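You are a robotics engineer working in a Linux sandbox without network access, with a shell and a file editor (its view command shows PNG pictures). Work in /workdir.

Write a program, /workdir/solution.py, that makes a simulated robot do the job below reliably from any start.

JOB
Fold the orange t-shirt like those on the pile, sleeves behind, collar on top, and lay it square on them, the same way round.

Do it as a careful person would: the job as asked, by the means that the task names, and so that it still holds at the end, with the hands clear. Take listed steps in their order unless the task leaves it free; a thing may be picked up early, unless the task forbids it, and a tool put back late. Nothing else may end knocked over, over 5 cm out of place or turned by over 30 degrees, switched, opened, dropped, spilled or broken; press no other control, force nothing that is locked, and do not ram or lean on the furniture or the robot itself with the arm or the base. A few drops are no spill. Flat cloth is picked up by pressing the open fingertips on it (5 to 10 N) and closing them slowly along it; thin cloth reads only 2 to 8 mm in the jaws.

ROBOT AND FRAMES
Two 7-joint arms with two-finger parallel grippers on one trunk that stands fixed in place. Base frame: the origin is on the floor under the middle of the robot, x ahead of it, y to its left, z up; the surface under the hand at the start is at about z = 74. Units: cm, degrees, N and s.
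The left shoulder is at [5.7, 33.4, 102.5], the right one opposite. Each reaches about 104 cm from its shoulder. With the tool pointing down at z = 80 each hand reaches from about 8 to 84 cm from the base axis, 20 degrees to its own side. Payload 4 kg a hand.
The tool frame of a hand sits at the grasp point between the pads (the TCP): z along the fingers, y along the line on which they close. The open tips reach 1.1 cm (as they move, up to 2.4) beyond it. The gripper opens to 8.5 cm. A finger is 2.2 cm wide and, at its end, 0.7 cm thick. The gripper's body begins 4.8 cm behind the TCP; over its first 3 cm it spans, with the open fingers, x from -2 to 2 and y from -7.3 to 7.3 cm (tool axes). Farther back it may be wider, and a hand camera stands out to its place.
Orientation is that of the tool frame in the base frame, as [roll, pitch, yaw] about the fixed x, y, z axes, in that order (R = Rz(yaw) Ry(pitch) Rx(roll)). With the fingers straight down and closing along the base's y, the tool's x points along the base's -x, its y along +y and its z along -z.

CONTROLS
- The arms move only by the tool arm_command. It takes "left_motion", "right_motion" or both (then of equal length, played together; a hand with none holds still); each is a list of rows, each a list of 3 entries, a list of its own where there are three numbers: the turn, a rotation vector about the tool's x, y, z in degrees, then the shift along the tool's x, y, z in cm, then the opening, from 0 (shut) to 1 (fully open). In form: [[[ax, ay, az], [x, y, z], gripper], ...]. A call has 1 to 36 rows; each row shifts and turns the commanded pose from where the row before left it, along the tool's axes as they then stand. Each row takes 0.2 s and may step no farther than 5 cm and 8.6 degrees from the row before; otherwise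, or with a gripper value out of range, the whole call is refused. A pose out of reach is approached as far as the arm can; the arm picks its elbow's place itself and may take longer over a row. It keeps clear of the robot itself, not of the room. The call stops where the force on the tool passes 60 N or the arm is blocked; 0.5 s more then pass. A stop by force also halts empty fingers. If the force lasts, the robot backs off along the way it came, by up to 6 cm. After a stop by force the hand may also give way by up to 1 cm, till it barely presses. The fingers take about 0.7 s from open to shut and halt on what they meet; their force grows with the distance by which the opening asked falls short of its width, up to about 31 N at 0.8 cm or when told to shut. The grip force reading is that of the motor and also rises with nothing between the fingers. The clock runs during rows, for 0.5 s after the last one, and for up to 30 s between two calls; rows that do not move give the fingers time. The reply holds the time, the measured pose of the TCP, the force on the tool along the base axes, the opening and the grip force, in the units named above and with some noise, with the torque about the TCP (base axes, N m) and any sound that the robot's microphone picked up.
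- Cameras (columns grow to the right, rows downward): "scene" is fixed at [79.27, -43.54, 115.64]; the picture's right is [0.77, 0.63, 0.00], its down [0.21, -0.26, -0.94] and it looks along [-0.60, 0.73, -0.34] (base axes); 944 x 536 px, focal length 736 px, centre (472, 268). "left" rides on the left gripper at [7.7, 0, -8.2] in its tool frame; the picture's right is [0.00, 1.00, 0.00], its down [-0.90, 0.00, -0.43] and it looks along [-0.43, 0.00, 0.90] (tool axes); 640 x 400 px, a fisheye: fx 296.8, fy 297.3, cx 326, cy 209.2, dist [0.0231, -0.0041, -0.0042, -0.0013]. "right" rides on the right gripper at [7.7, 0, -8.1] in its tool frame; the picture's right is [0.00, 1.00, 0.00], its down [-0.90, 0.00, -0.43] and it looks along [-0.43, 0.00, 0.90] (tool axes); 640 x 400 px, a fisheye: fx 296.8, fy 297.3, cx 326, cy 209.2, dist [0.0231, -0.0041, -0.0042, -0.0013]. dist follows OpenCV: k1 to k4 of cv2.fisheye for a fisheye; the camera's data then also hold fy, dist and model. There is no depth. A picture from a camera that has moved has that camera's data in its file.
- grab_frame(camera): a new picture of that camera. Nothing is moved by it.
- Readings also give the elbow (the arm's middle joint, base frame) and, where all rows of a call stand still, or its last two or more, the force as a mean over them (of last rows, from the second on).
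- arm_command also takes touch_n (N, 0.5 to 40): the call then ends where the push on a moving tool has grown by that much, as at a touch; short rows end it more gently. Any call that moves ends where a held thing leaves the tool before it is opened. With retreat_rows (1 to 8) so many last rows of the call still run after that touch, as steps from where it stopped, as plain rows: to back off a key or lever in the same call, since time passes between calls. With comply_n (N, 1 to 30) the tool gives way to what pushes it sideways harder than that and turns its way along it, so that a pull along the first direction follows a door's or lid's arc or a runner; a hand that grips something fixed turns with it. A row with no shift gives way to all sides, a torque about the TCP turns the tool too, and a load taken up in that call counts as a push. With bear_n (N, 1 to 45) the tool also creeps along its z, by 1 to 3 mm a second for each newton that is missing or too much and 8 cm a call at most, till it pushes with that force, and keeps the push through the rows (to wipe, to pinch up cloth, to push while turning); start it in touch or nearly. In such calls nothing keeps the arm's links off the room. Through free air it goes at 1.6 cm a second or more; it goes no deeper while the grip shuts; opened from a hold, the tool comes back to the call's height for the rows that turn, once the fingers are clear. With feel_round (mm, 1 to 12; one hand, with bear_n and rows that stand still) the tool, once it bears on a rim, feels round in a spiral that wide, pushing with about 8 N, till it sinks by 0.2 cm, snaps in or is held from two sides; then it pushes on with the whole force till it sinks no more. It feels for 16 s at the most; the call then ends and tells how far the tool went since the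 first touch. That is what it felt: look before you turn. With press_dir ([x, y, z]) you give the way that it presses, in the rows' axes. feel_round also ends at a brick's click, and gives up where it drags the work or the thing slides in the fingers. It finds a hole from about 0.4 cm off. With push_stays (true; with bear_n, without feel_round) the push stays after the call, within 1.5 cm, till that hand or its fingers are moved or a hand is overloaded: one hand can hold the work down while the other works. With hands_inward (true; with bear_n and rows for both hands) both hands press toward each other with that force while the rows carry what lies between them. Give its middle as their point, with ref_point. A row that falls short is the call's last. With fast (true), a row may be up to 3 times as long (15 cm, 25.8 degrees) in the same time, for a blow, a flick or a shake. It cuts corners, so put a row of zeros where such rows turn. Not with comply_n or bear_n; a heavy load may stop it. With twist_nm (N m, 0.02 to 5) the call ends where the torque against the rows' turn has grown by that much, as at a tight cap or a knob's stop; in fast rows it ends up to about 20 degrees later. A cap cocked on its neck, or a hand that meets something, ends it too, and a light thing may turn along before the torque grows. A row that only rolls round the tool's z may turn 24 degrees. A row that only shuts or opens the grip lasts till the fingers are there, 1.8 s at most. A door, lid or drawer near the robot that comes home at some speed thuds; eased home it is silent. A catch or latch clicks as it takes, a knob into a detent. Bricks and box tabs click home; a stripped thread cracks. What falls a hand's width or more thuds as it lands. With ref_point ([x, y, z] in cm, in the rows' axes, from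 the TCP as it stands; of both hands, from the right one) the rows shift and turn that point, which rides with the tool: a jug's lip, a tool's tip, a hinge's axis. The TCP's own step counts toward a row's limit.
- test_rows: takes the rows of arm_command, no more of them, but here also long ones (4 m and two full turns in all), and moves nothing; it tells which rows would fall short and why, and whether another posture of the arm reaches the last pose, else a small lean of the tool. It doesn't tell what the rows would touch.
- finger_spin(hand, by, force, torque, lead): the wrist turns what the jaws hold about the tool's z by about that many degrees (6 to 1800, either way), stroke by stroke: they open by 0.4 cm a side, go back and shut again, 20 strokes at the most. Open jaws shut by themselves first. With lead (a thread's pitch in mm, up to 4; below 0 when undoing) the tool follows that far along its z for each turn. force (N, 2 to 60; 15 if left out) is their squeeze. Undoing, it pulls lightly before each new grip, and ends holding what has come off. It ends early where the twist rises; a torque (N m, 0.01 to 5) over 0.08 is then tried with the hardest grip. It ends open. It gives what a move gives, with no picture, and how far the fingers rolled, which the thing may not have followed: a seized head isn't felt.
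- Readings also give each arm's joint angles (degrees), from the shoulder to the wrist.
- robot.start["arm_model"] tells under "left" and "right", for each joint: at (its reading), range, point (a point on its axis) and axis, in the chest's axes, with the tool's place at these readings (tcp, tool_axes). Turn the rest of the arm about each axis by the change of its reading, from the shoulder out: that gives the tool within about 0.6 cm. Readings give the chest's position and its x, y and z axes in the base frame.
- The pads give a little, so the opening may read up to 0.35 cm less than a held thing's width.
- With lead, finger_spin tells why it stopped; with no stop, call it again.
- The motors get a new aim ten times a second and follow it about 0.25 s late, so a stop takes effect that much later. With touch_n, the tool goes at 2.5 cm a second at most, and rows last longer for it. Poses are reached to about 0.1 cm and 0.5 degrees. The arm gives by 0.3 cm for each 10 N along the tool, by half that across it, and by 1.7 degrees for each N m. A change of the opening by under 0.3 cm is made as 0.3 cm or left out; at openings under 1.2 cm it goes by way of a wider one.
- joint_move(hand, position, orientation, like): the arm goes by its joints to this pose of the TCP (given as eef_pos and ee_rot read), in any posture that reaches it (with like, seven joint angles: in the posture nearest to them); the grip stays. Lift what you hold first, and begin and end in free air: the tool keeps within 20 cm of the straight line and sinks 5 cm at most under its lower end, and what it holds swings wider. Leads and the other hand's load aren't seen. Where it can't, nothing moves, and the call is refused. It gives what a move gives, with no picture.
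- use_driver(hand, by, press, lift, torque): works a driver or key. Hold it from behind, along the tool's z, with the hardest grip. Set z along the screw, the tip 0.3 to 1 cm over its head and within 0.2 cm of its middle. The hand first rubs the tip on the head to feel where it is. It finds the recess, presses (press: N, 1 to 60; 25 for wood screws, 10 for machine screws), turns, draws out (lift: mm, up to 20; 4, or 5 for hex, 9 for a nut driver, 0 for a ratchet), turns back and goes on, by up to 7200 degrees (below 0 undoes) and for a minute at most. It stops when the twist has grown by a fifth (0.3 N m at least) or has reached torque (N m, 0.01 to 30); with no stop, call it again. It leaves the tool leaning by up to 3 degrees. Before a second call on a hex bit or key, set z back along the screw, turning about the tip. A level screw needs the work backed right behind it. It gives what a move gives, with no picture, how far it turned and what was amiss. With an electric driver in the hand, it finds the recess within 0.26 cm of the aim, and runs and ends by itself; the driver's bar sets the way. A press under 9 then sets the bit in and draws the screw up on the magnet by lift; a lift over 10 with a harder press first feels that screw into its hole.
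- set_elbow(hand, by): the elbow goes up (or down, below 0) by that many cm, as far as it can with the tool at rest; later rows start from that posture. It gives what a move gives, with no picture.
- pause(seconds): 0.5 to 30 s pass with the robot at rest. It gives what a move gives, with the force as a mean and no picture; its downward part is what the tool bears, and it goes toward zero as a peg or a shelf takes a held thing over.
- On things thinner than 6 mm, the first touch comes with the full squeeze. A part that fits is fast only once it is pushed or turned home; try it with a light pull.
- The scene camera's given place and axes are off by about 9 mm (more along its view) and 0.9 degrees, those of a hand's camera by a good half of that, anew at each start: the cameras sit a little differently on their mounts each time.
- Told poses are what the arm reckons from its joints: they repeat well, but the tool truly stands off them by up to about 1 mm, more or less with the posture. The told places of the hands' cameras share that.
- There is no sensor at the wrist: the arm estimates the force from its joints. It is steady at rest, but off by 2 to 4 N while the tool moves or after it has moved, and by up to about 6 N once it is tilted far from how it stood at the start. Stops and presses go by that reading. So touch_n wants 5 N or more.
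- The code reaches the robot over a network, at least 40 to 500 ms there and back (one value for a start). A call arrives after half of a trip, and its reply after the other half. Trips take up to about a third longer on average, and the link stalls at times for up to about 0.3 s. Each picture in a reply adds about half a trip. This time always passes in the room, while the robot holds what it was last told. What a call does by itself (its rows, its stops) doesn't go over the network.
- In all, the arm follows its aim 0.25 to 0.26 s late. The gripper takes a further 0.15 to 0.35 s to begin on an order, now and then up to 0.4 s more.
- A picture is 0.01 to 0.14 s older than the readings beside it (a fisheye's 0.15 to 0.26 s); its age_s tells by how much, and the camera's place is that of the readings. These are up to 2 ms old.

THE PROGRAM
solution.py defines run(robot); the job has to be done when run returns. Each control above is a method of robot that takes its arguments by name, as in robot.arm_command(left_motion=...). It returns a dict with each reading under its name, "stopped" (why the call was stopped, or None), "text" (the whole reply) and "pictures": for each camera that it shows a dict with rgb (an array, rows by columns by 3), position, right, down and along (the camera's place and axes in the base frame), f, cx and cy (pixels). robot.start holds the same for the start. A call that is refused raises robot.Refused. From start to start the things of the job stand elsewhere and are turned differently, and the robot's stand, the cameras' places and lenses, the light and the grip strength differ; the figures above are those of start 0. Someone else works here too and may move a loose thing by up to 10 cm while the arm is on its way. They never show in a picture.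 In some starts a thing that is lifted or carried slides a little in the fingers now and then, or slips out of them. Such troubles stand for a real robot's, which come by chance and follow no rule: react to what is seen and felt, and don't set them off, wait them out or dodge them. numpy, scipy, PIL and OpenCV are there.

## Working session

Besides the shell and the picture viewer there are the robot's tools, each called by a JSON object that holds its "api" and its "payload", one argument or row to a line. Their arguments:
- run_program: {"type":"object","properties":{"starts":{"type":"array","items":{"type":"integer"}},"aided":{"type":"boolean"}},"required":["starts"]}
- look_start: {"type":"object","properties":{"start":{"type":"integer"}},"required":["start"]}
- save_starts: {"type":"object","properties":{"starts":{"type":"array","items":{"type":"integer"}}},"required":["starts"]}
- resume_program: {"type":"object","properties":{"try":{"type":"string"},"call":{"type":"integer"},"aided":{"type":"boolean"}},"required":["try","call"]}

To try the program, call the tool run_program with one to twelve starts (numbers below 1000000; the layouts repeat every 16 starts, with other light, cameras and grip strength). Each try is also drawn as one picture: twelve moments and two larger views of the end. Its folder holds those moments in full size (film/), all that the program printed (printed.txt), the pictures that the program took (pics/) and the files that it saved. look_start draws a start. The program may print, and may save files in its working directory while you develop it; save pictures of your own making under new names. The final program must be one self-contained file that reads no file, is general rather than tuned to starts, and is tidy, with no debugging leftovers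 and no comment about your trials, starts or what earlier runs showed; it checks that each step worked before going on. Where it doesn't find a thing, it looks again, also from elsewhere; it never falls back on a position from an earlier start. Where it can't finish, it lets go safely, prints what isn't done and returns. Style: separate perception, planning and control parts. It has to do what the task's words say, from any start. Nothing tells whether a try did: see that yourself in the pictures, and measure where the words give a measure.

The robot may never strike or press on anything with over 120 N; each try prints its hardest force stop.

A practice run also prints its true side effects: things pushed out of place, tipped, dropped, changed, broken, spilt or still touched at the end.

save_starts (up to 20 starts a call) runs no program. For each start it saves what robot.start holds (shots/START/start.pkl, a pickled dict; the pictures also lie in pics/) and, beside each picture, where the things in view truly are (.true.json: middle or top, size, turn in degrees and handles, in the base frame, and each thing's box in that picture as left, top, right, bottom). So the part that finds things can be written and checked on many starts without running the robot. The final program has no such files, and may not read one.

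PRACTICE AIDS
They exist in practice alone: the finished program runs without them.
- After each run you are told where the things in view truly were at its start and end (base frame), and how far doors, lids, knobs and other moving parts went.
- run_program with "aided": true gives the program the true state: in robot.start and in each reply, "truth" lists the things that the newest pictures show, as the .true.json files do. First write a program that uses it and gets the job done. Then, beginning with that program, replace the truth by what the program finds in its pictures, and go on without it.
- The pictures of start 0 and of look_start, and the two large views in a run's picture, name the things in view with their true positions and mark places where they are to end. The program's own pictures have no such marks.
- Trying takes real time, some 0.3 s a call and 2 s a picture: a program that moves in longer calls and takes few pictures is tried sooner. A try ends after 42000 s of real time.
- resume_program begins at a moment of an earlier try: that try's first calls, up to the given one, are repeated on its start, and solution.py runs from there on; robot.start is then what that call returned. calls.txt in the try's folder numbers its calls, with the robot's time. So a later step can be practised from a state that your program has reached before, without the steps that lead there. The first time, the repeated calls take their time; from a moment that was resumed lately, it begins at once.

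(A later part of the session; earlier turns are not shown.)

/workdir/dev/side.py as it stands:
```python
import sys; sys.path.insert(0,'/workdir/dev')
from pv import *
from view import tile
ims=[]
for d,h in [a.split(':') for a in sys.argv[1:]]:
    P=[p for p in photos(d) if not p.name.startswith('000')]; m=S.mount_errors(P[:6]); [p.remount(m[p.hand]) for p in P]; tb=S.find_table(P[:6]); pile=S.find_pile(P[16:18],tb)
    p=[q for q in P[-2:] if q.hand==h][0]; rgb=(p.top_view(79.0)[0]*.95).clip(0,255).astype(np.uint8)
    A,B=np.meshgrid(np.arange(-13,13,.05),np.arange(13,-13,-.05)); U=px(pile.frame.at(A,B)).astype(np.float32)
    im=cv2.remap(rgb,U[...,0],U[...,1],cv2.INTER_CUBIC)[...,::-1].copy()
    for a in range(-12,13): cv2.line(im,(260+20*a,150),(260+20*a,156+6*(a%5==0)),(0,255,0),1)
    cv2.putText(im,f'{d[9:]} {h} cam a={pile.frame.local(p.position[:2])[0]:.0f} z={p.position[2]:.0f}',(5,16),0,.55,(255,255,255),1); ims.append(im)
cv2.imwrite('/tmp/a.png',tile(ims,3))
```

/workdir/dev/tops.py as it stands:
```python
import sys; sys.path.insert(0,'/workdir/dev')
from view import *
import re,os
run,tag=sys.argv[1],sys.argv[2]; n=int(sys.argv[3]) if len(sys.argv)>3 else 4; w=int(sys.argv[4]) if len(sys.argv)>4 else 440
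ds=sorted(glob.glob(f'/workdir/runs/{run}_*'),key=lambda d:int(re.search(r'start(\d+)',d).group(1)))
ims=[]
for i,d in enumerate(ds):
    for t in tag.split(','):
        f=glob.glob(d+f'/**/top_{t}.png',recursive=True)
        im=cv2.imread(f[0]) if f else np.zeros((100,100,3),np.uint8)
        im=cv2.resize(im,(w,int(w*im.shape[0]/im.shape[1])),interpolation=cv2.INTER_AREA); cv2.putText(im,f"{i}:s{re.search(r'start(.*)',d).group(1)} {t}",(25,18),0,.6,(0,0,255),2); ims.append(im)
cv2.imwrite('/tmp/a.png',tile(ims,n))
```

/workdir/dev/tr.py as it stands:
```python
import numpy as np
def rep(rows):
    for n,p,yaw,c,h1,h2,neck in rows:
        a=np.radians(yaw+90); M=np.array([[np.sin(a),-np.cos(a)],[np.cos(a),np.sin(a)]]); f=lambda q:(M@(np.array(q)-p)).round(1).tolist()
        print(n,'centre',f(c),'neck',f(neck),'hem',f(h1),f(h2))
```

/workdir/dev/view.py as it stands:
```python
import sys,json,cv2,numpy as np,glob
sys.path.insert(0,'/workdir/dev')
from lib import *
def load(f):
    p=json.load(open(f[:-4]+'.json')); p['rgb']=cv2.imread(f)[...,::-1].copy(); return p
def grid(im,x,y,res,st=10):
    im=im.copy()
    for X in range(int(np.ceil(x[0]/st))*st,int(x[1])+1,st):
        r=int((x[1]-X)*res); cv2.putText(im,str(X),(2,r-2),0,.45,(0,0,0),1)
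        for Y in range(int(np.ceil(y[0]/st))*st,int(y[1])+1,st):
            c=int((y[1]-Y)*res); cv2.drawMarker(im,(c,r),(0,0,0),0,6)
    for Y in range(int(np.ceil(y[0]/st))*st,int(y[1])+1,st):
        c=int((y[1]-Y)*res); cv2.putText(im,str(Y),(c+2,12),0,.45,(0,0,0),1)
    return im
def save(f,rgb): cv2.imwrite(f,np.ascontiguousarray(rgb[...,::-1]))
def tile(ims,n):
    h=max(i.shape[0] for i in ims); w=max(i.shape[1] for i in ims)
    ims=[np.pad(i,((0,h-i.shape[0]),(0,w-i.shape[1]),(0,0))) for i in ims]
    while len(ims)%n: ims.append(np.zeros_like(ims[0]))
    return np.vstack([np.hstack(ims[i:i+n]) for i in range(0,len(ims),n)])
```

View /tmp/a.png

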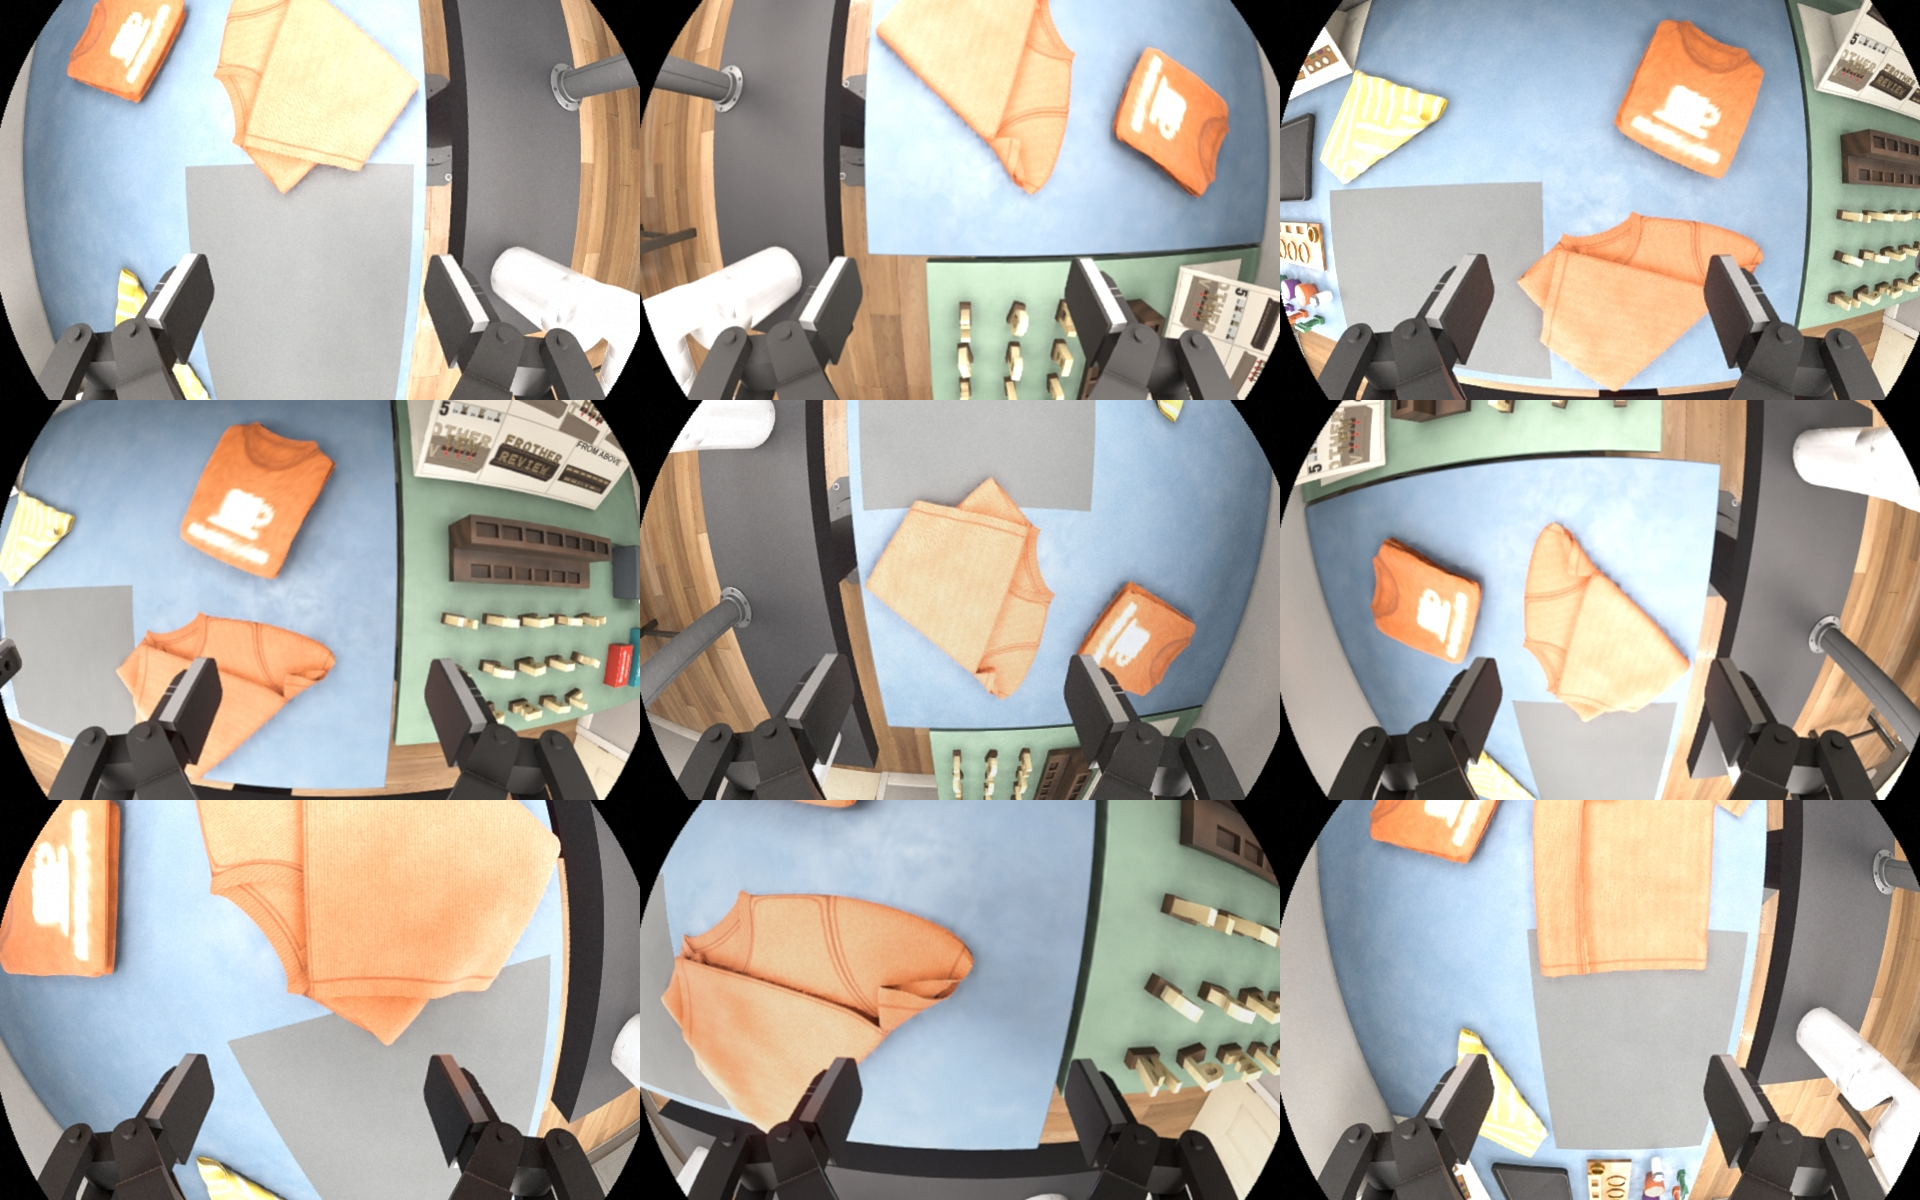

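{"api": "run_program", "payload": {
  "starts": [352001,368002,384005,400007,416009,432014,448008,464011,480013,496012,512002,528010]
}}

```text
start 352001: the program ran to its end; ended at 189 s after 77 calls; force stops 0; side effects: none; picture: runs/047_start352001/film.png
truly, at the start (base frame, cm): orange t-shirt middle [39.8, -3.9, 74.9], its own corners (two of the hem, then the upper outer ends) [[42.8, -2.6, 74.8], [51.2, 4.5, 75.5], [45.8, -27.0, 74.1], [50.5, 1.9, 74.8]], the middle of its top edge [52.5, -2.0, 74.2], 46% lying open; o letter block middle [45.8, -38.0, 77.1], turned -109.0 degrees; h letter block middle [53.6, -38.0, 77.1], turned -99.0 degrees; w letter block middle [38.0, -38.0, 77.1], turned -88.0 degrees; r letter block middle [45.8, -45.5, 77.1], turned 83.0 degrees; e letter block middle [53.6, -45.5, 77.1], turned -95.0 degrees; p letter block middle [38.0, -45.5, 77.1], turned -75.0 degrees; r letter block middle [45.8, -53.0, 77.1], turned -82.0 degrees; e letter block middle [53.6, -53.0, 77.1], turned -83.0 degrees; folded orange t-shirt middle [72.0, -5.2, 77.1], turned -106.0 degrees; e letter block middle [38.0, -53.0, 77.1], turned 95.0 degrees; folded orange t-shirt middle [73.0, -5.2, 75.0], turned -109.0 degrees; stepped sign base middle [64.0, -53.0, 78.1], turned -90.0 degrees; t letter block middle [53.6, -60.5, 77.1], turned -92.0 degrees
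truly, at the end (base frame, cm): orange t-shirt middle [70.5, -4.6, 79.5], its own corners (two of the hem, then the upper outer ends) [[79.4, -2.8, 78.6], [77.1, -10.9, 78.7], [76.5, -2.2, 80.3], [73.5, -9.5, 79.0]], the middle of its top edge [82.6, -7.8, 78.3], 29% lying open; folded orange t-shirt middle [72.0, -5.2, 77.1], turned -106.0 degrees; h letter block middle [53.6, -38.0, 77.1], turned -99.0 degrees; folded orange t-shirt middle [73.0, -5.2, 75.0], turned -109.0 degrees; o letter block middle [45.8, -38.0, 77.1], turned -109.0 degrees; e letter block middle [53.6, -45.5, 77.1], turned -95.0 degrees; w letter block middle [38.0, -38.0, 77.1], turned -88.0 degrees; r letter block middle [45.8, -45.5, 77.1], turned 83.0 degrees; p letter block middle [38.0, -45.5, 77.1], turned -75.0 degrees; e letter block middle [53.6, -53.0, 77.1], turned -83.0 degrees; stepped sign base middle [64.0, -53.0, 78.1], turned -90.0 degrees
The shirt lies folded on the pile.

start 368002: the program ran to its end; ended at 187 s after 77 calls; force stops 0; side effects: none; picture: runs/047_start368002/film.png
truly, at the start (base frame, cm): orange t-shirt middle [38.0, -4.5, 74.9], its own corners (two of the hem, then the upper outer ends) [[40.8, -2.9, 74.8], [48.5, 4.9, 75.6], [46.0, -27.0, 74.1], [48.1, 2.2, 74.8]], the middle of its top edge [50.4, -1.4, 74.2], 46% lying open; o letter block middle [45.8, -38.0, 77.1], turned -109.0 degrees; h letter block middle [53.6, -38.0, 77.1], turned -99.0 degrees; w letter block middle [38.0, -38.0, 77.1], turned -88.0 degrees; e letter block middle [53.6, -45.5, 77.1], turned -95.0 degrees; r letter block middle [45.8, -45.5, 77.1], turned 83.0 degrees; p letter block middle [38.0, -45.5, 77.1], turned -75.0 degrees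; folded orange t-shirt middle [71.8, -11.9, 77.1], turned -71.0 degrees; folded orange t-shirt middle [72.6, -11.0, 75.0], turned -73.0 degrees; r letter block middle [45.8, -53.0, 77.1], turned -82.0 degrees; e letter block middle [53.6, -53.0, 77.1], turned -83.0 degrees; e letter block middle [38.0, -53.0, 77.1], turned 96.0 degrees; stepped sign base middle [64.0, -53.0, 78.1], turned -90.0 degrees; yellow bar towel middle [70.6, 50.1, 74.4], its own corners [[65.9, 68.7, 74.1], [73.0, 55.1, 74.3], [72.6, 42.0, 74.3], [65.7, 62.0, 74.2]], 44% lying open
truly, at the end (base frame, cm): orange t-shirt middle [70.8, -12.3, 79.5], its own corners (two of the hem, then the upper outer ends) [[76.2, -5.0, 78.7], [80.6, -15.3, 78.6], [74.8, -6.4, 80.4], [75.7, -13.1, 78.7]], the middle of its top edge [82.3, -8.4, 78.3], 30% lying open; h letter block middle [53.6, -38.0, 77.1], turned -99.0 degrees; o letter block middle [45.8, -38.0, 77.1], turned -109.0 degrees; folded orange t-shirt middle [71.8, -11.9, 77.1], turned -71.0 degrees; e letter block middle [53.6, -45.5, 77.1], turned -95.0 degrees; folded orange t-shirt middle [72.6, -11.0, 75.0], turned -73.0 degrees; w letter block middle [38.0, -38.0, 77.1], turned -88.0 degrees; r letter block middle [45.8, -45.5, 77.1], turned 83.0 degrees; p letter block middle [38.0, -45.5, 77.1], turned -75.0 degrees; e letter block middle [53.6, -53.0, 77.1], turned -83.0 degrees; stepped sign base middle [64.0, -53.0, 78.1], turned -90.0 degrees; r letter block middle [45.8, -53.0, 77.1], turned -82.0 degrees; e letter block middle [38.0, -53.0, 77.1], turned 96.0 degrees; t letter block middle [53.6, -60.5, 77.1], turned -92.0 degrees
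The shirt lies folded on the pile.

start 384005: the program ran to its end; ended at 181 s after 77 calls; force stops 0; side effects: none; picture: runs/047_start384005/film.png
truly, at the start (base frame, cm): orange t-shirt middle [33.8, 8.5, 74.9], its own corners (two of the hem, then the upper outer ends) [[36.5, 10.3, 74.9], [43.7, 18.5, 75.5], [43.2, -13.4, 74.1], [43.4, 15.8, 74.8]], the middle of its top edge [46.0, 12.3, 74.2], 46% lying open; h letter block middle [48.6, -28.0, 77.1], turned -99.0 degrees; o letter block middle [40.8, -28.0, 77.1], turned -109.0 degrees; w letter block middle [33.0, -28.0, 77.1], turned -88.0 degrees; folded orange t-shirt middle [71.0, -0.3, 77.1], turned -68.0 degrees; folded orange t-shirt middle [71.8, 0.5, 75.0], turned -71.0 degrees; e letter block middle [48.6, -35.5, 77.1], turned -95.0 degrees; r letter block middle [40.8, -35.5, 77.1], turned 83.0 degrees; yellow bar towel middle [65.6, 60.1, 74.4], its own corners [[60.9, 78.7, 74.1], [68.0, 65.1, 74.3], [67.6, 52.0, 74.3], [60.7, 72.0, 74.2]], 44% lying open; p letter block middle [33.0, -35.5, 77.1], turned -75.0 degrees; e letter block middle [48.6, -43.0, 77.1], turned -83.0 degrees; r letter block middle [40.8, -43.0, 77.1], turned -82.0 degrees; e letter block middle [33.0, -43.0, 77.1], turned 96.0 degrees; stepped sign base middle [59.0, -43.0, 78.1], turned -90.0 degrees
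truly, at the end (base frame, cm): orange t-shirt middle [70.3, -0.6, 79.5], its own corners (two of the hem, then the upper outer ends) [[75.9, 6.7, 78.6], [79.8, -3.4, 78.6], [74.1, 6.3, 80.6], [75.5, -2.8, 78.8]], the middle of its top edge [81.5, 4.6, 78.1], 30% lying open; h letter block middle [48.6, -28.0, 77.1], turned -99.0 degrees; folded orange t-shirt middle [71.0, -0.3, 77.1], turned -68.0 degrees; o letter block middle [40.8, -28.0, 77.1], turned -109.0 degrees; folded orange t-shirt middle [71.8, 0.5, 75.0], turned -71.0 degrees; e letter block middle [48.6, -35.5, 77.1], turned -95.0 degrees; r letter block middle [40.8, -35.5, 77.1], turned 83.0 degrees; w letter block middle [33.0, -28.0, 77.1], turned -88.0 degrees; stepped sign base middle [59.0, -43.0, 78.1], turned -90.0 degrees; e letter block middle [48.6, -43.0, 77.1], turned -83.0 degrees; p letter block middle [33.0, -35.5, 77.1], turned -75.0 degrees; r letter block middle [40.8, -43.0, 77.1], turned -82.0 degrees; leaflet middle [80.9, -43.0, 87.3], turned -90.0 degrees
The shirt lies folded on the pile.

start 400007: the program ran to its end; ended at 182 s after 77 calls; force stops 0; side effects: none; picture: runs/047_start400007/film.png
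truly, at the start (base frame, cm): orange t-shirt middle [36.0, -6.8, 74.9], its own corners (two of the hem, then the upper outer ends) [[39.0, -5.4, 74.8], [47.0, 2.0, 75.5], [43.0, -29.7, 74.1], [46.4, -0.6, 74.8]], the middle of its top edge [48.5, -4.4, 74.2], 46% lying open; h letter block middle [48.6, -43.0, 77.1], turned -99.0 degrees; o letter block middle [40.8, -43.0, 77.1], turned -109.0 degrees; w letter block middle [33.0, -43.0, 77.1], turned -88.0 degrees; e letter block middle [48.6, -50.5, 77.1], turned -95.0 degrees; r letter block middle [40.8, -50.5, 77.1], turned 83.0 degrees; p letter block middle [33.0, -50.5, 77.1], turned -75.0 degrees; e letter block middle [48.6, -58.0, 77.1], turned -83.0 degrees; r letter block middle [40.8, -58.0, 77.1], turned -82.0 degrees; folded orange t-shirt middle [68.6, -14.3, 77.1], turned -93.0 degrees; e letter block middle [33.0, -58.0, 77.1], turned 96.0 degrees; stepped sign base middle [59.0, -58.0, 78.1], turned -90.0 degrees; folded orange t-shirt middle [69.6, -14.3, 75.0], turned -96.0 degrees; yellow bar towel middle [65.6, 45.1, 74.4], its own corners [[60.9, 63.7, 74.1], [68.0, 50.1, 74.3], [67.6, 37.0, 74.3], [60.7, 57.0, 74.2]], 44% lying open; t letter block middle [48.6, -65.5, 77.1], turned -92.0 degrees
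truly, at the end (base frame, cm): orange t-shirt middle [67.7, -14.2, 79.5], its own corners (two of the hem, then the upper outer ends) [[76.8, -10.4, 78.6], [75.0, -19.5, 79.3], [73.1, -11.1, 80.9], [70.0, -18.4, 79.6]], the middle of its top edge [79.6, -14.7, 78.3], 28% lying open; h letter block middle [48.6, -43.0, 77.1], turned -99.0 degrees; folded orange t-shirt middle [68.6, -14.3, 77.1], turned -93.0 degrees; o letter block middle [40.8, -43.0, 77.1], turned -109.0 degrees; folded orange t-shirt middle [69.6, -14.3, 75.0], turned -96.0 degrees; e letter block middle [48.6, -50.5, 77.1], turned -95.0 degrees; w letter block middle [33.0, -43.0, 77.1], turned -88.0 degrees; r letter block middle [40.8, -50.5, 77.1], turned 83.0 degrees; stepped sign base middle [59.0, -58.0, 78.1], turned -90.0 degrees; p letter block middle [33.0, -50.5, 77.1], turned -75.0 degrees; e letter block middle [48.6, -58.0, 77.1], turned -83.0 degrees; r letter block middle [40.8, -58.0, 77.1], turned -82.0 degrees
The shirt lies folded on the pile.

start 416009: the program ran to its end; ended at 185 s after 77 calls; force stops 0; side effects: none; picture: runs/047_start416009/film.png
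truly, at the start (base frame, cm): orange t-shirt middle [34.5, 4.4, 74.9], its own corners (two of the hem, then the upper outer ends) [[37.2, 6.2, 74.8], [44.1, 14.7, 75.5], [44.7, -17.3, 74.1], [43.9, 12.0, 74.8]], the middle of its top edge [46.6, 8.5, 74.2], 46% lying open; h letter block middle [48.6, -38.0, 77.1], turned -99.0 degrees; o letter block middle [40.8, -38.0, 77.1], turned -109.0 degrees; folded orange t-shirt middle [67.2, -12.7, 77.1], turned -71.0 degrees; folded orange t-shirt middle [68.1, -11.7, 75.0], turned -74.0 degrees; e letter block middle [48.6, -45.5, 77.1], turned -95.0 degrees; w letter block middle [33.0, -38.0, 77.1], turned -88.0 degrees; r letter block middle [40.8, -45.5, 77.1], turned 83.0 degrees; p letter block middle [33.0, -45.5, 77.1], turned -75.0 degrees; e letter block middle [48.6, -53.0, 77.1], turned -83.0 degrees; r letter block middle [40.8, -53.0, 77.1], turned -82.0 degrees; stepped sign base middle [59.0, -53.0, 78.1], turned -90.0 degrees; e letter block middle [33.0, -53.0, 77.1], turned 96.0 degrees; yellow bar towel middle [65.6, 50.1, 74.4], its own corners [[60.9, 68.7, 74.1], [68.0, 55.1, 74.3], [67.6, 42.0, 74.3], [60.7, 62.0, 74.2]], 44% lying open; t letter block middle [48.6, -60.5, 77.1], turned -92.0 degrees
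truly, at the end (base frame, cm): orange t-shirt middle [66.2, -13.1, 79.5], its own corners (two of the hem, then the upper outer ends) [[72.1, -5.8, 78.6], [76.2, -14.8, 78.6], [70.0, -7.7, 80.6], [69.3, -15.4, 79.5]], the middle of its top edge [77.4, -9.7, 78.3], 29% lying open; h letter block middle [48.6, -38.0, 77.1], turned -99.0 degrees; o letter block middle [40.8, -38.0, 77.1], turned -109.0 degrees; folded orange t-shirt middle [67.2, -12.7, 77.1], turned -71.0 degrees; e letter block middle [48.6, -45.5, 77.1], turned -95.0 degrees; folded orange t-shirt middle [68.1, -11.7, 75.0], turned -74.0 degrees; r letter block middle [40.8, -45.5, 77.1], turned 83.0 degrees; w letter block middle [33.0, -38.0, 77.1], turned -88.0 degrees; e letter block middle [48.6, -53.0, 77.1], turned -83.0 degrees; p letter block middle [33.0, -45.5, 77.1], turned -75.0 degrees; stepped sign base middle [59.0, -53.0, 78.1], turned -90.0 degrees; r letter block middle [40.8, -53.0, 77.1], turned -82.0 degrees; e letter block middle [33.0, -53.0, 77.1], turned 96.0 degrees; t letter block middle [48.6, -60.5, 77.1], turned -92.0 degrees; leaflet middle [80.9, -53.0, 87.3], turned -90.0 degrees
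The shirt lies folded on the pile.

start 432014: the program ran to its end; ended at 185 s after 77 calls; force stops 0; side effects: none; picture: runs/047_start432014/film.png
truly, at the start (base frame, cm): orange t-shirt middle [39.2, 2.9, 74.9], its own corners (two of the hem, then the upper outer ends) [[41.9, 4.7, 74.8], [49.2, 12.9, 75.6], [48.5, -19.0, 74.1], [48.9, 10.2, 74.8]], the middle of its top edge [51.4, 6.7, 74.2], 46% lying open; h letter block middle [53.6, -38.0, 77.1], turned -99.0 degrees; o letter block middle [45.8, -38.0, 77.1], turned -109.0 degrees; w letter block middle [38.0, -38.0, 77.1], turned -88.0 degrees; e letter block middle [53.6, -45.5, 77.1], turned -95.0 degrees; r letter block middle [45.8, -45.5, 77.1], turned 83.0 degrees; folded orange t-shirt middle [72.4, -7.4, 77.1], turned -114.0 degrees; p letter block middle [38.0, -45.5, 77.1], turned -75.0 degrees; folded orange t-shirt middle [73.3, -7.0, 75.0], turned -117.0 degrees; e letter block middle [53.6, -53.0, 77.1], turned -83.0 degrees; r letter block middle [45.8, -53.0, 77.1], turned -82.0 degrees; e letter block middle [38.0, -53.0, 77.1], turned 96.0 degrees; stepped sign base middle [64.0, -53.0, 78.1], turned -90.0 degrees
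truly, at the end (base frame, cm): orange t-shirt middle [71.5, -6.8, 79.5], its own corners (two of the hem, then the upper outer ends) [[81.5, -5.3, 78.8], [78.3, -15.5, 78.6], [78.2, -6.0, 80.2], [73.9, -9.1, 79.1]], the middle of its top edge [82.3, -10.8, 78.3], 29% lying open; h letter block middle [53.6, -38.0, 77.1], turned -99.0 degrees; folded orange t-shirt middle [72.4, -7.4, 77.1], turned -114.0 degrees; o letter block middle [45.8, -38.0, 77.1], turned -109.0 degrees; folded orange t-shirt middle [73.3, -7.0, 75.0], turned -117.0 degrees; e letter block middle [53.6, -45.5, 77.1], turned -95.0 degrees; w letter block middle [38.0, -38.0, 77.1], turned -88.0 degrees; r letter block middle [45.8, -45.5, 77.1], turned 83.0 degrees; p letter block middle [38.0, -45.5, 77.1], turned -75.0 degrees; e letter block middle [53.6, -53.0, 77.1], turned -83.0 degrees; stepped sign base middle [64.0, -53.0, 78.1], turned -90.0 degrees; r letter block middle [45.8, -53.0, 77.1], turned -82.0 degrees
The shirt lies folded on the pile.

start 448008: the program ran to its end; ended at 170 s after 77 calls; force stops 0; side effects: none; picture: runs/047_start448008/film.png
truly, at the start (base frame, cm): orange t-shirt middle [34.2, 5.9, 74.9], its own corners (two of the hem, then the upper outer ends) [[37.1, 7.5, 74.8], [44.7, 15.3, 75.5], [42.4, -16.5, 74.1], [44.3, 12.7, 74.8]], the middle of its top edge [46.6, 9.0, 74.2], 46% lying open; folded orange t-shirt middle [68.3, -3.5, 77.1], turned -87.0 degrees; h letter block middle [48.6, -38.0, 77.1], turned -99.0 degrees; folded orange t-shirt middle [69.4, -2.9, 75.0], turned -89.0 degrees; o letter block middle [40.8, -38.0, 77.1], turned -109.0 degrees; w letter block middle [33.0, -38.0, 77.1], turned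 -88.0 degrees; e letter block middle [48.6, -45.5, 77.1], turned -95.0 degrees; r letter block middle [40.8, -45.5, 77.1], turned 83.0 degrees; p letter block middle [33.0, -45.5, 77.1], turned -75.0 degrees; e letter block middle [48.6, -53.0, 77.1], turned -83.0 degrees; stepped sign base middle [59.0, -53.0, 78.1], turned -90.0 degrees; r letter block middle [40.8, -53.0, 77.1], turned -82.0 degrees
truly, at the end (base frame, cm): orange t-shirt middle [67.0, -3.7, 79.5], its own corners (two of the hem, then the upper outer ends) [[74.4, 1.9, 78.6], [75.7, -9.5, 78.8], [73.1, 0.2, 80.5], [71.5, -6.8, 79.1]], the middle of its top edge [78.6, -2.6, 78.3], 30% lying open; folded orange t-shirt middle [68.3, -3.5, 77.1], turned -87.0 degrees; h letter block middle [48.6, -38.0, 77.1], turned -99.0 degrees; folded orange t-shirt middle [69.4, -2.9, 75.0], turned -89.0 degrees; o letter block middle [40.8, -38.0, 77.1], turned -109.0 degrees; e letter block middle [48.6, -45.5, 77.1], turned -95.0 degrees; w letter block middle [33.0, -38.0, 77.1], turned -88.0 degrees; r letter block middle [40.8, -45.5, 77.1], turned 83.0 degrees; p letter block middle [33.0, -45.5, 77.1], turned -75.0 degrees
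The shirt lies folded on the pile.

start 464011: the program ran to its end; ended at 168 s after 77 calls; force stops 0; side effects: none; picture: runs/047_start464011/film.png
truly, at the start (base frame, cm): orange t-shirt middle [43.4, -9.8, 74.9], its own corners (two of the hem, then the upper outer ends) [[46.3, -8.3, 74.8], [54.1, -0.6, 75.5], [50.9, -32.4, 74.1], [53.6, -3.3, 74.8]], the middle of its top edge [55.8, -7.0, 74.2], 46% lying open; o letter block middle [50.8, -48.0, 77.1], turned -109.0 degrees; h letter block middle [58.6, -48.0, 77.1], turned -99.0 degrees; w letter block middle [43.0, -48.0, 77.1], turned -88.0 degrees; r letter block middle [50.8, -55.5, 77.1], turned 83.0 degrees; e letter block middle [58.6, -55.5, 77.1], turned -95.0 degrees; p letter block middle [43.0, -55.5, 77.1], turned -75.0 degrees; folded orange t-shirt middle [76.0, -12.4, 77.1], turned -81.0 degrees; folded orange t-shirt middle [77.1, -11.3, 75.0], turned -83.0 degrees; r letter block middle [50.8, -63.0, 77.1], turned -82.0 degrees; e letter block middle [58.6, -63.0, 77.1], turned -83.0 degrees; e letter block middle [43.0, -63.0, 77.1], turned 95.0 degrees
truly, at the end (base frame, cm): orange t-shirt middle [75.5, -12.5, 79.5], its own corners (two of the hem, then the upper outer ends) [[83.4, -5.7, 78.6], [85.4, -17.1, 79.0], [81.4, -9.2, 80.3], [80.1, -16.6, 79.1]], the middle of its top edge [86.6, -10.6, 78.3], 29% lying open; folded orange t-shirt middle [76.0, -12.4, 77.1], turned -81.0 degrees; folded orange t-shirt middle [77.1, -11.3, 75.0], turned -83.0 degrees; h letter block middle [58.6, -48.0, 77.1], turned -99.0 degrees; o letter block middle [50.8, -48.0, 77.1], turned -109.0 degrees; w letter block middle [43.0, -48.0, 77.1],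 turned -88.0 degrees; e letter block middle [58.6, -55.5, 77.1], turned -95.0 degrees; r letter block middle [50.8, -55.5, 77.1], turned 83.0 degrees; p letter block middle [43.0, -55.5, 77.1], turned -75.0 degrees
The shirt lies folded on the pile.

start 480013: the program ran to its end; ended at 167 s after 77 calls; force stops 0; side effects: none; picture: runs/047_start480013/film.png
truly, at the start (base frame, cm): orange t-shirt middle [45.3, -2.8, 74.9], its own corners (two of the hem, then the upper outer ends) [[48.2, -1.4, 74.8], [56.3, 5.9, 75.6], [52.0, -25.7, 74.1], [55.7, 3.3, 74.8]], the middle of its top edge [57.8, -0.5, 74.2], 46% lying open; w letter block middle [43.0, -38.0, 77.1], turned -88.0 degrees; o letter block middle [50.8, -38.0, 77.1], turned -109.0 degrees; h letter block middle [58.6, -38.0, 77.1], turned -99.0 degrees; p letter block middle [43.0, -45.5, 77.1], turned -75.0 degrees; r letter block middle [50.8, -45.5, 77.1], turned 83.0 degrees; e letter block middle [58.6, -45.5, 77.1], turned -95.0 degrees
truly, at the end (base frame, cm): orange t-shirt middle [76.0, -12.4, 79.4], its own corners (two of the hem, then the upper outer ends) [[82.0, -5.4, 78.5], [86.6, -13.0, 78.8], [79.6, -7.9, 80.4], [79.6, -11.2, 79.2]], the middle of its top edge [86.9, -8.0, 78.2], 30% lying open; h letter block middle [58.6, -38.0, 77.1], turned -99.0 degrees; o letter block middle [50.8, -38.0, 77.1], turned -109.0 degrees; folded orange t-shirt middle [76.4, -12.3, 77.1], turned -67.0 degrees; e letter block middle [58.6, -45.5, 77.1], turned -95.0 degrees; folded orange t-shirt middle [77.2, -11.5, 75.0], turned -70.0 degrees; w letter block middle [43.0, -38.0, 77.1], turned -88.0 degrees; r letter block middle [50.8, -45.5, 77.1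], turned 83.0 degrees; p letter block middle [43.0, -45.5, 77.1], turned -75.0 degrees; e letter block middle [58.6, -53.0, 77.1], turned -83.0 degrees; stepped sign base middle [69.0, -53.0, 78.1], turned -90.0 degrees; r letter block middle [50.8, -53.0, 77.1], turned -82.0 degrees; e letter block middle [43.0, -53.0, 77.1], turned 96.0 degrees; t letter block middle [58.6, -60.5, 77.1], turned -92.0 degrees
The shirt lies folded on the pile.

start 496012: the program ran to its end; ended at 189 s after 77 calls; force stops 0; side effects: none; picture: runs/047_start496012/film.png
truly, at the start (base frame, cm): orange t-shirt middle [33.4, 13.5, 74.9], its own corners (two of the hem, then the upper outer ends) [[36.2, 15.1, 74.8], [43.8, 23.0, 75.5], [41.8, -8.9, 74.1], [43.4, 20.3, 74.8]], the middle of its top edge [45.7, 16.7, 74.2], 46% lying open; folded orange t-shirt middle [68.6, -2.1, 77.1], turned -88.0 degrees; h letter block middle [48.6, -28.0, 77.1], turned -99.0 degrees; folded orange t-shirt middle [69.6, -1.6, 75.0], turned -90.0 degrees; o letter block middle [40.8, -28.0, 77.1], turned -109.0 degrees; w letter block middle [33.0, -28.0, 77.1], turned -88.0 degrees; e letter block middle [48.6, -35.5, 77.1], turned -95.0 degrees; r letter block middle [40.8, -35.5, 77.1], turned 83.0 degrees; p letter block middle [33.0, -35.5, 77.1], turned -75.0 degrees
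truly, at the end (base frame, cm): orange t-shirt middle [68.0, -2.4, 79.6], its own corners (two of the hem, then the upper outer ends) [[76.5, 3.3, 79.1], [76.8, -5.5, 78.9], [73.3, 1.1, 80.9], [70.7, -6.5, 80.0]], the middle of its top edge [79.4, -1.5, 78.3], 29% lying open; h letter block middle [48.6, -28.0, 77.1], turned -99.0 degrees; o letter block middle [40.8, -28.0, 77.1], turned -109.0 degrees; folded orange t-shirt middle [68.6, -2.1, 77.1], turned -88.0 degrees; e letter block middle [48.6, -35.5, 77.1], turned -95.0 degrees; folded orange t-shirt middle [69.6, -1.6, 75.0], turned -90.0 degrees; r letter block middle [40.8, -35.5, 77.1], turned 83.0 degrees; w letter block middle [33.0, -28.0, 77.1], turned -88.0 degrees; stepped sign base middle [59.0, -43.0, 78.1], turned -90.0 degrees; e letter block middle [48.6, -43.0, 77.1], turned -83.0 degrees; p letter block middle [33.0, -35.5, 77.1], turned -75.0 degrees; r letter block middle [40.8, -43.0, 77.1], turned -82.0 degrees; e letter block middle [33.0, -43.0, 77.1], turned 95.0 degrees; leaflet middle [80.9, -43.0, 87.3], turned -90.0 degrees; t letter block middle [48.6, -50.5, 77.1], turned -92.0 degrees
The shirt lies folded on the pile.

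start 512002: the program ran to its end; ended at 169 s after 77 calls; force stops 0; side effects: none; picture: runs/047_start512002/film.png
truly, at the start (base frame, cm): orange t-shirt middle [38.0, -4.5, 74.9], its own corners (two of the hem, then the upper outer ends) [[40.8, -2.9, 74.8], [48.5, 4.9, 75.6], [46.0, -27.0, 74.1], [48.1, 2.2, 74.8]], the middle of its top edge [50.4, -1.4, 74.2], 46% lying open; folded orange t-shirt middle [71.8, -11.9, 77.1], turned -71.0 degrees; h letter block middle [53.6, -38.0, 77.1], turned -99.0 degrees; o letter block middle [45.8, -38.0, 77.1], turned -109.0 degrees; folded orange t-shirt middle [72.6, -11.0, 75.0], turned -73.0 degrees; w letter block middle [38.0, -38.0, 77.1], turned -88.0 degrees; e letter block middle [53.6, -45.5, 77.1], turned -95.0 degrees; r letter block middle [45.8, -45.5, 77.1], turned 83.0 degrees; p letter block middle [38.0, -45.5, 77.1], turned -75.0 degrees; e letter block middle [53.6, -53.0, 77.1], turned -83.0 degrees; r letter block middle [45.8, -53.0, 77.1], turned -82.0 degrees
truly, at the end (base frame, cm): orange t-shirt middle [70.7, -12.5, 79.4], its own corners (two of the hem, then the upper outer ends) [[78.2, -5.9, 78.8], [80.3, -14.3, 79.8], [73.4, -7.5, 80.5], [75.3, -13.6, 78.7]], the middle of its top edge [81.6, -9.4, 78.3], 29% lying open; h letter block middle [53.6, -38.0, 77.1], turned -99.0 degrees; o letter block middle [45.8, -38.0, 77.1], turned -109.0 degrees; folded orange t-shirt middle [71.8, -11.9, 77.1], turned -71.0 degrees; e letter block middle [53.6, -45.5, 77.1], turned -95.0 degrees; folded orange t-shirt middle [72.6, -11.0, 75.0], turned -73.0 degrees; w letter block middle [38.0, -38.0, 77.1], turned -88.0 degrees; r letter block middle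 [45.8, -45.5, 77.1], turned 83.0 degrees; p letter block middle [38.0, -45.5, 77.1], turned -75.0 degrees; e letter block middle [53.6, -53.0, 77.1], turned -83.0 degrees; stepped sign base middle [64.0, -53.0, 78.1], turned -90.0 degrees; r letter block middle [45.8, -53.0, 77.1], turned -82.0 degrees; e letter block middle [38.0, -53.0, 77.1], turned 96.0 degrees; t letter block middle [53.6, -60.5, 77.1], turned -92.0 degrees
The shirt lies folded on the pile.

start 528010: the program ran to its end; ended at 183 s after 77 calls; force stops 0; side effects: none; picture: runs/047_start528010/film.png
truly, at the start (base frame, cm): orange t-shirt middle [38.0, 7.5, 74.9], its own corners (two of the hem, then the upper outer ends) [[40.8, 9.1, 74.8], [48.2, 17.2, 75.5], [46.8, -14.7, 74.1], [47.9, 14.5, 74.8]], the middle of its top edge [50.3, 10.9, 74.2], 46% lying open; h letter block middle [53.6, -28.0, 77.1], turned -99.0 degrees; o letter block middle [45.8, -28.0, 77.1], turned -109.0 degrees; w letter block middle [38.0, -28.0, 77.1], turned -88.0 degrees; e letter block middle [53.6, -35.5, 77.1], turned -95.0 degrees; r letter block middle [45.8, -35.5, 77.1], turned 83.0 degrees; p letter block middle [38.0, -35.5, 77.1], turned -75.0 degrees; folded orange t-shirt middle [74.1, 6.2, 77.1], turned -104.0 degrees; e letter block middle [53.6, -43.0, 77.1], turned -83.0 degrees; r letter block middle [45.8, -43.0, 77.1], turned -82.0 degrees; folded orange t-shirt middle [75.1, 6.1, 75.0], turned -106.0 degrees; stepped sign base middle [64.0, -43.0, 78.1], turned -90.0 degrees; yellow bar towel middle [70.6, 60.1, 74.4], its own corners [[65.9, 78.7, 74.1], [73.0, 65.1, 74.3], [72.6, 52.0, 74.3], [65.7, 72.0, 74.2]], 44% lying open; e letter block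 middle [38.0, -43.0, 77.1], turned 96.0 degrees
truly, at the end (base frame, cm): orange t-shirt middle [74.2, 6.4, 79.4], its own corners (two of the hem, then the upper outer ends) [[85.0, 12.1, 78.4], [81.9, -1.2, 79.1], [79.3, 9.0, 79.5], [77.7, 2.8, 79.4]], the middle of its top edge [85.3, 2.7, 78.0], 30% lying open; folded orange t-shirt middle [74.1, 6.2, 77.1], turned -104.0 degrees; folded orange t-shirt middle [75.1, 6.1, 75.0], turned -106.0 degrees; h letter block middle [53.6, -28.0, 77.1], turned -99.0 degrees; o letter block middle [45.8, -28.0, 77.1], turned -109.0 degrees; e letter block middle [53.6, -35.5, 77.1], turned -95.0 degrees; w letter block middle [38.0, -28.0, 77.1], turned -88.0 degrees; r letter block middle [45.8, -35.5, 77.1], turned 83.0 degrees; p letter block middle [38.0, -35.5, 77.1], turned -75.0 degrees
The shirt lies folded on the pile.
```

```bash
cd /workdir && python3 dev/side.py 046_start224008:right 046_start192013:right 046_start208004:right 046_start256012:left 046_start320003:left 046_start176011:left
```

```text
(no output)
```

View /tmp/a.png

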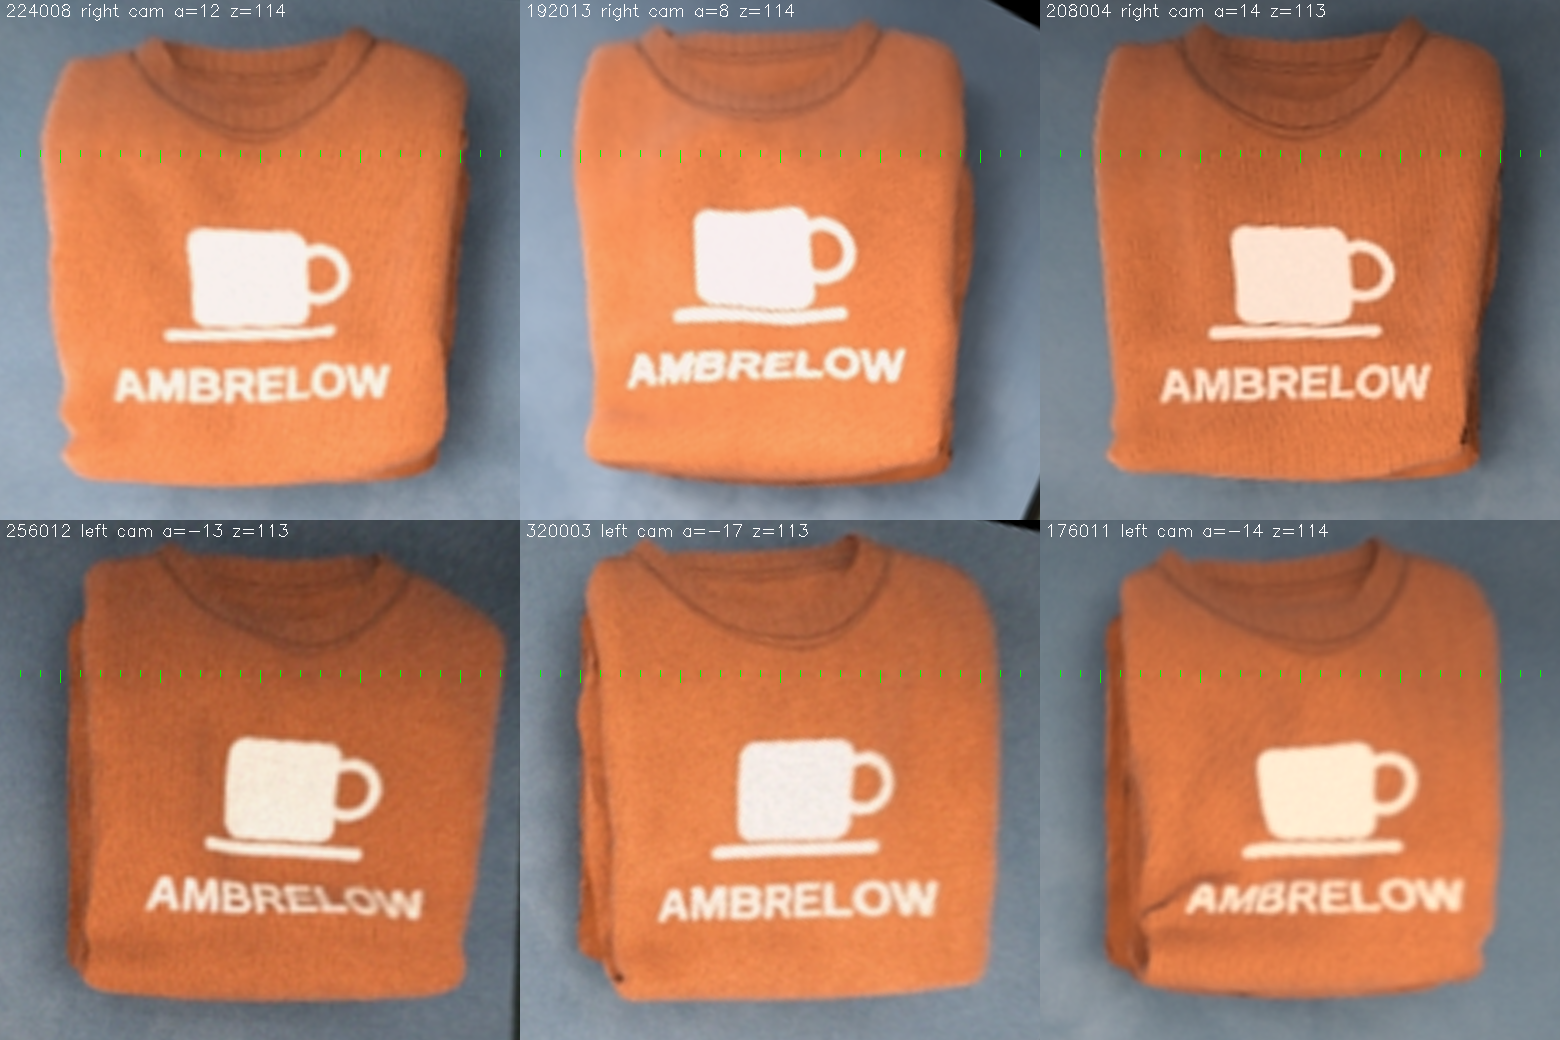

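```bash
cd /workdir && cmp solution.py runs/047_start528010/solution.py && cp solution.py dev/final_046.py && python3 dev/off.py 047; python3 dev/tops.py 047 d 4 400; python3 - <<'E'
import sys; sys.path.insert(0,'dev')
from tr import rep
rep([
(352001,[72.0,-5.2],-106,[70.5,-4.6],[79.4,-2.8],[77.1,-10.9],[82.6,-7.8]),
(368002,[71.8,-11.9],-71,[70.8,-12.3],[76.2,-5.0],[80.6,-15.3],[82.3,-8.4]),
(384005,[71.0,-0.3],-68,[70.3,-0.6],[75.9,6.7],[79.8,-3.4],[81.5,4.6]),
(400007,[68.6,-14.3],-93,[67.7,-14.2],[76.8,-10.4],[75.0,-19.5],[79.6,-14.7]),
(416009,[67.2,-12.7],-71,[66.2,-13.1],[72.1,-5.8],[76.2,-14.8],[77.4,-9.7]),
(432014,[72.4,-7.4],-114,[71.5,-6.8],[81.5,-5.3],[78.3,-15.5],[82.3,-10.8]),
(448008,[68.3,-3.5],-87,[67.0,-3.7],[74.4,1.9],[75.7,-9.5],[78.6,-2.6]),
(464011,[76.0,-12.4],-81,[75.5,-12.5],[83.4,-5.7],[85.4,-17.1],[86.6,-10.6]),
(480013,[76.4,-12.3],-67,[76.0,-12.4],[82.0,-5.4],[86.6,-13.0],[86.9,-8.0]),
(496012,[68.6,-2.1],-88,[68.0,-2.4],[76.5,3.3],[76.8,-5.5],[79.4,-1.5]),
(512002,[71.8,-11.9],-71,[70.7,-12.5],[78.2,-5.9],[80.3,-14.3],[81.6,-9.4]),
(528010,[74.1,6.2],-104,[74.2,6.4],[85.0,12.1],[81.9,-1.2],[85.3,2.7]),
])
E
grep -nE "open\(|print\(|imwrite|pickle|truth|import " solution.py; python3 -m pyflakes solution.py 2>&1 | head
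```

```text
352001 n12 L [42.0,42.2] S [-9.4,9.2,-8.0,9.2] P [4.6,18.5,21.5] F [0.2,-0.4,1.8,0.5,0.5,3.1] miss [1.0] ok
368002 n12 L [42.6,42.6] S [-8.6,9.0,-8.0,9.0] P [4.0,17.9,22.1] F [0.3,-0.2,0.0,0.4,0.2,3.1] miss [0.5] ok
384005 n12 L [42.2,42.3] S [-9.9,8.7,-8.1,8.7] P [3.5,18.2,22.0] F [0.2,-0.0,0.0,0.6,0.4,2.9] miss [0.5] ok
400007 n12 L [42.2,42.2] S [-9.0,9.2,-8.6,9.2] P [4.6,18.6,21.7] F [0.3,-0.1,-1.1,0.5,-0.3,3.0] miss [0.8] ok
416009 n12 L [42.1,42.2] S [-9.4,9.2,-8.5,9.2] P [4.9,18.3,21.6] F [0.2,-0.3,-1.0,1.0,-0.2,2.8] miss [0.9] ok
432014 n12 L [41.9,42.2] S [-9.2,9.4,-8.1,9.4] P [4.7,18.3,21.8] F [0.0,-0.3,1.7,1.0,-0.2,3.1] miss [0.8] ok
448008 n12 L [42.5,42.5] S [-9.5,9.1,-8.3,9.1] P [5.9,18.3,22.1] F [0.2,-0.6,-0.4,1.5,0.5,2.7] miss [1.0] ok
464011 n12 L [42.2,42.5] S [-8.6,9.0,-8.2,9.0] P [2.1,18.4,21.9] F [0.3,0.1,0.4,1.0,-0.1,2.7] miss [0.9] ok
480013 n12 L [42.3,42.4] S [-8.7,9.6,-8.2,9.6] P [2.9,18.8,22.1] F [0.2,0.3,-0.1,0.9,-0.3,2.8] miss [0.7] ok
496012 n12 L [42.4,42.5] S [-8.9,9.0,-8.6,9.0] P [4.7,18.4,21.5] F [0.5,-0.1,1.5,0.6,-0.3,2.9] miss [1.1] ok
512002 n12 L [42.8,42.8] S [-8.7,9.4,-7.4,9.4] P [6.2,18.0,21.5] F [0.3,-0.5,-1.5,0.9,-0.1,2.7] miss [1.0] ok
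528010 n12 L [41.9,42.3] S [-9.7,8.6,-8.8,8.6] P [4.5,19.0,21.8] F [0.1,0.4,-0.3,1.6,0.3,2.7] miss [0.9] ok
352001 centre [-0.2, -1.6] neck [-0.4, 10.9] hem [-4.3, 6.5] [4.1, 6.5]
368002 centre [0.1, -1.1] neck [0.1, 11.1] hem [-5.1, 6.4] [6.1, 7.2]
384005 centre [0.0, -0.8] neck [-0.6, 11.6] hem [-4.7, 7.2] [6.2, 7.0]
400007 centre [-0.1, -0.9] neck [-0.2, 11.0] hem [-4.3, 8.0] [4.9, 6.7]
416009 centre [0.1, -1.1] neck [0.5, 10.6] hem [-4.9, 6.9] [4.9, 7.8]
432014 centre [-0.2, -1.1] neck [-0.9, 10.4] hem [-5.6, 7.5] [5.0, 8.7]
448008 centre [0.1, -1.3] neck [-0.4, 10.3] hem [-5.1, 6.4] [6.4, 7.1]
464011 centre [0.0, -0.5] neck [-0.1, 10.8] hem [-5.5, 8.4] [6.1, 8.5]
480013 centre [-0.1, -0.4] neck [0.1, 11.3] hem [-4.2, 7.9] [4.6, 9.1]
496012 centre [0.3, -0.6] neck [-0.2, 10.8] hem [-5.1, 8.1] [3.7, 8.1]
512002 centre [0.2, -1.2] neck [0.8, 10.1] hem [-3.6, 8.0] [5.0, 7.3]
528010 centre [-0.2, 0.0] neck [0.7, 11.7] hem [-8.4, 9.1] [5.3, 9.4]
10:from dataclasses import dataclass, field, replace
11:from itertools import combinations, product
13:import cv2
14:import numpy as np
15:from scipy import ndimage, optimize, stats
16:from scipy.spatial.transform import Rotation
1109:            print(f"Stopped, as {trouble}. Not done: " + "; ".join(name for name, _ in steps[number:]) + ".")
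1112:    print("The shirt lies folded on the pile.")
python3.13: No module named pyflakes
```

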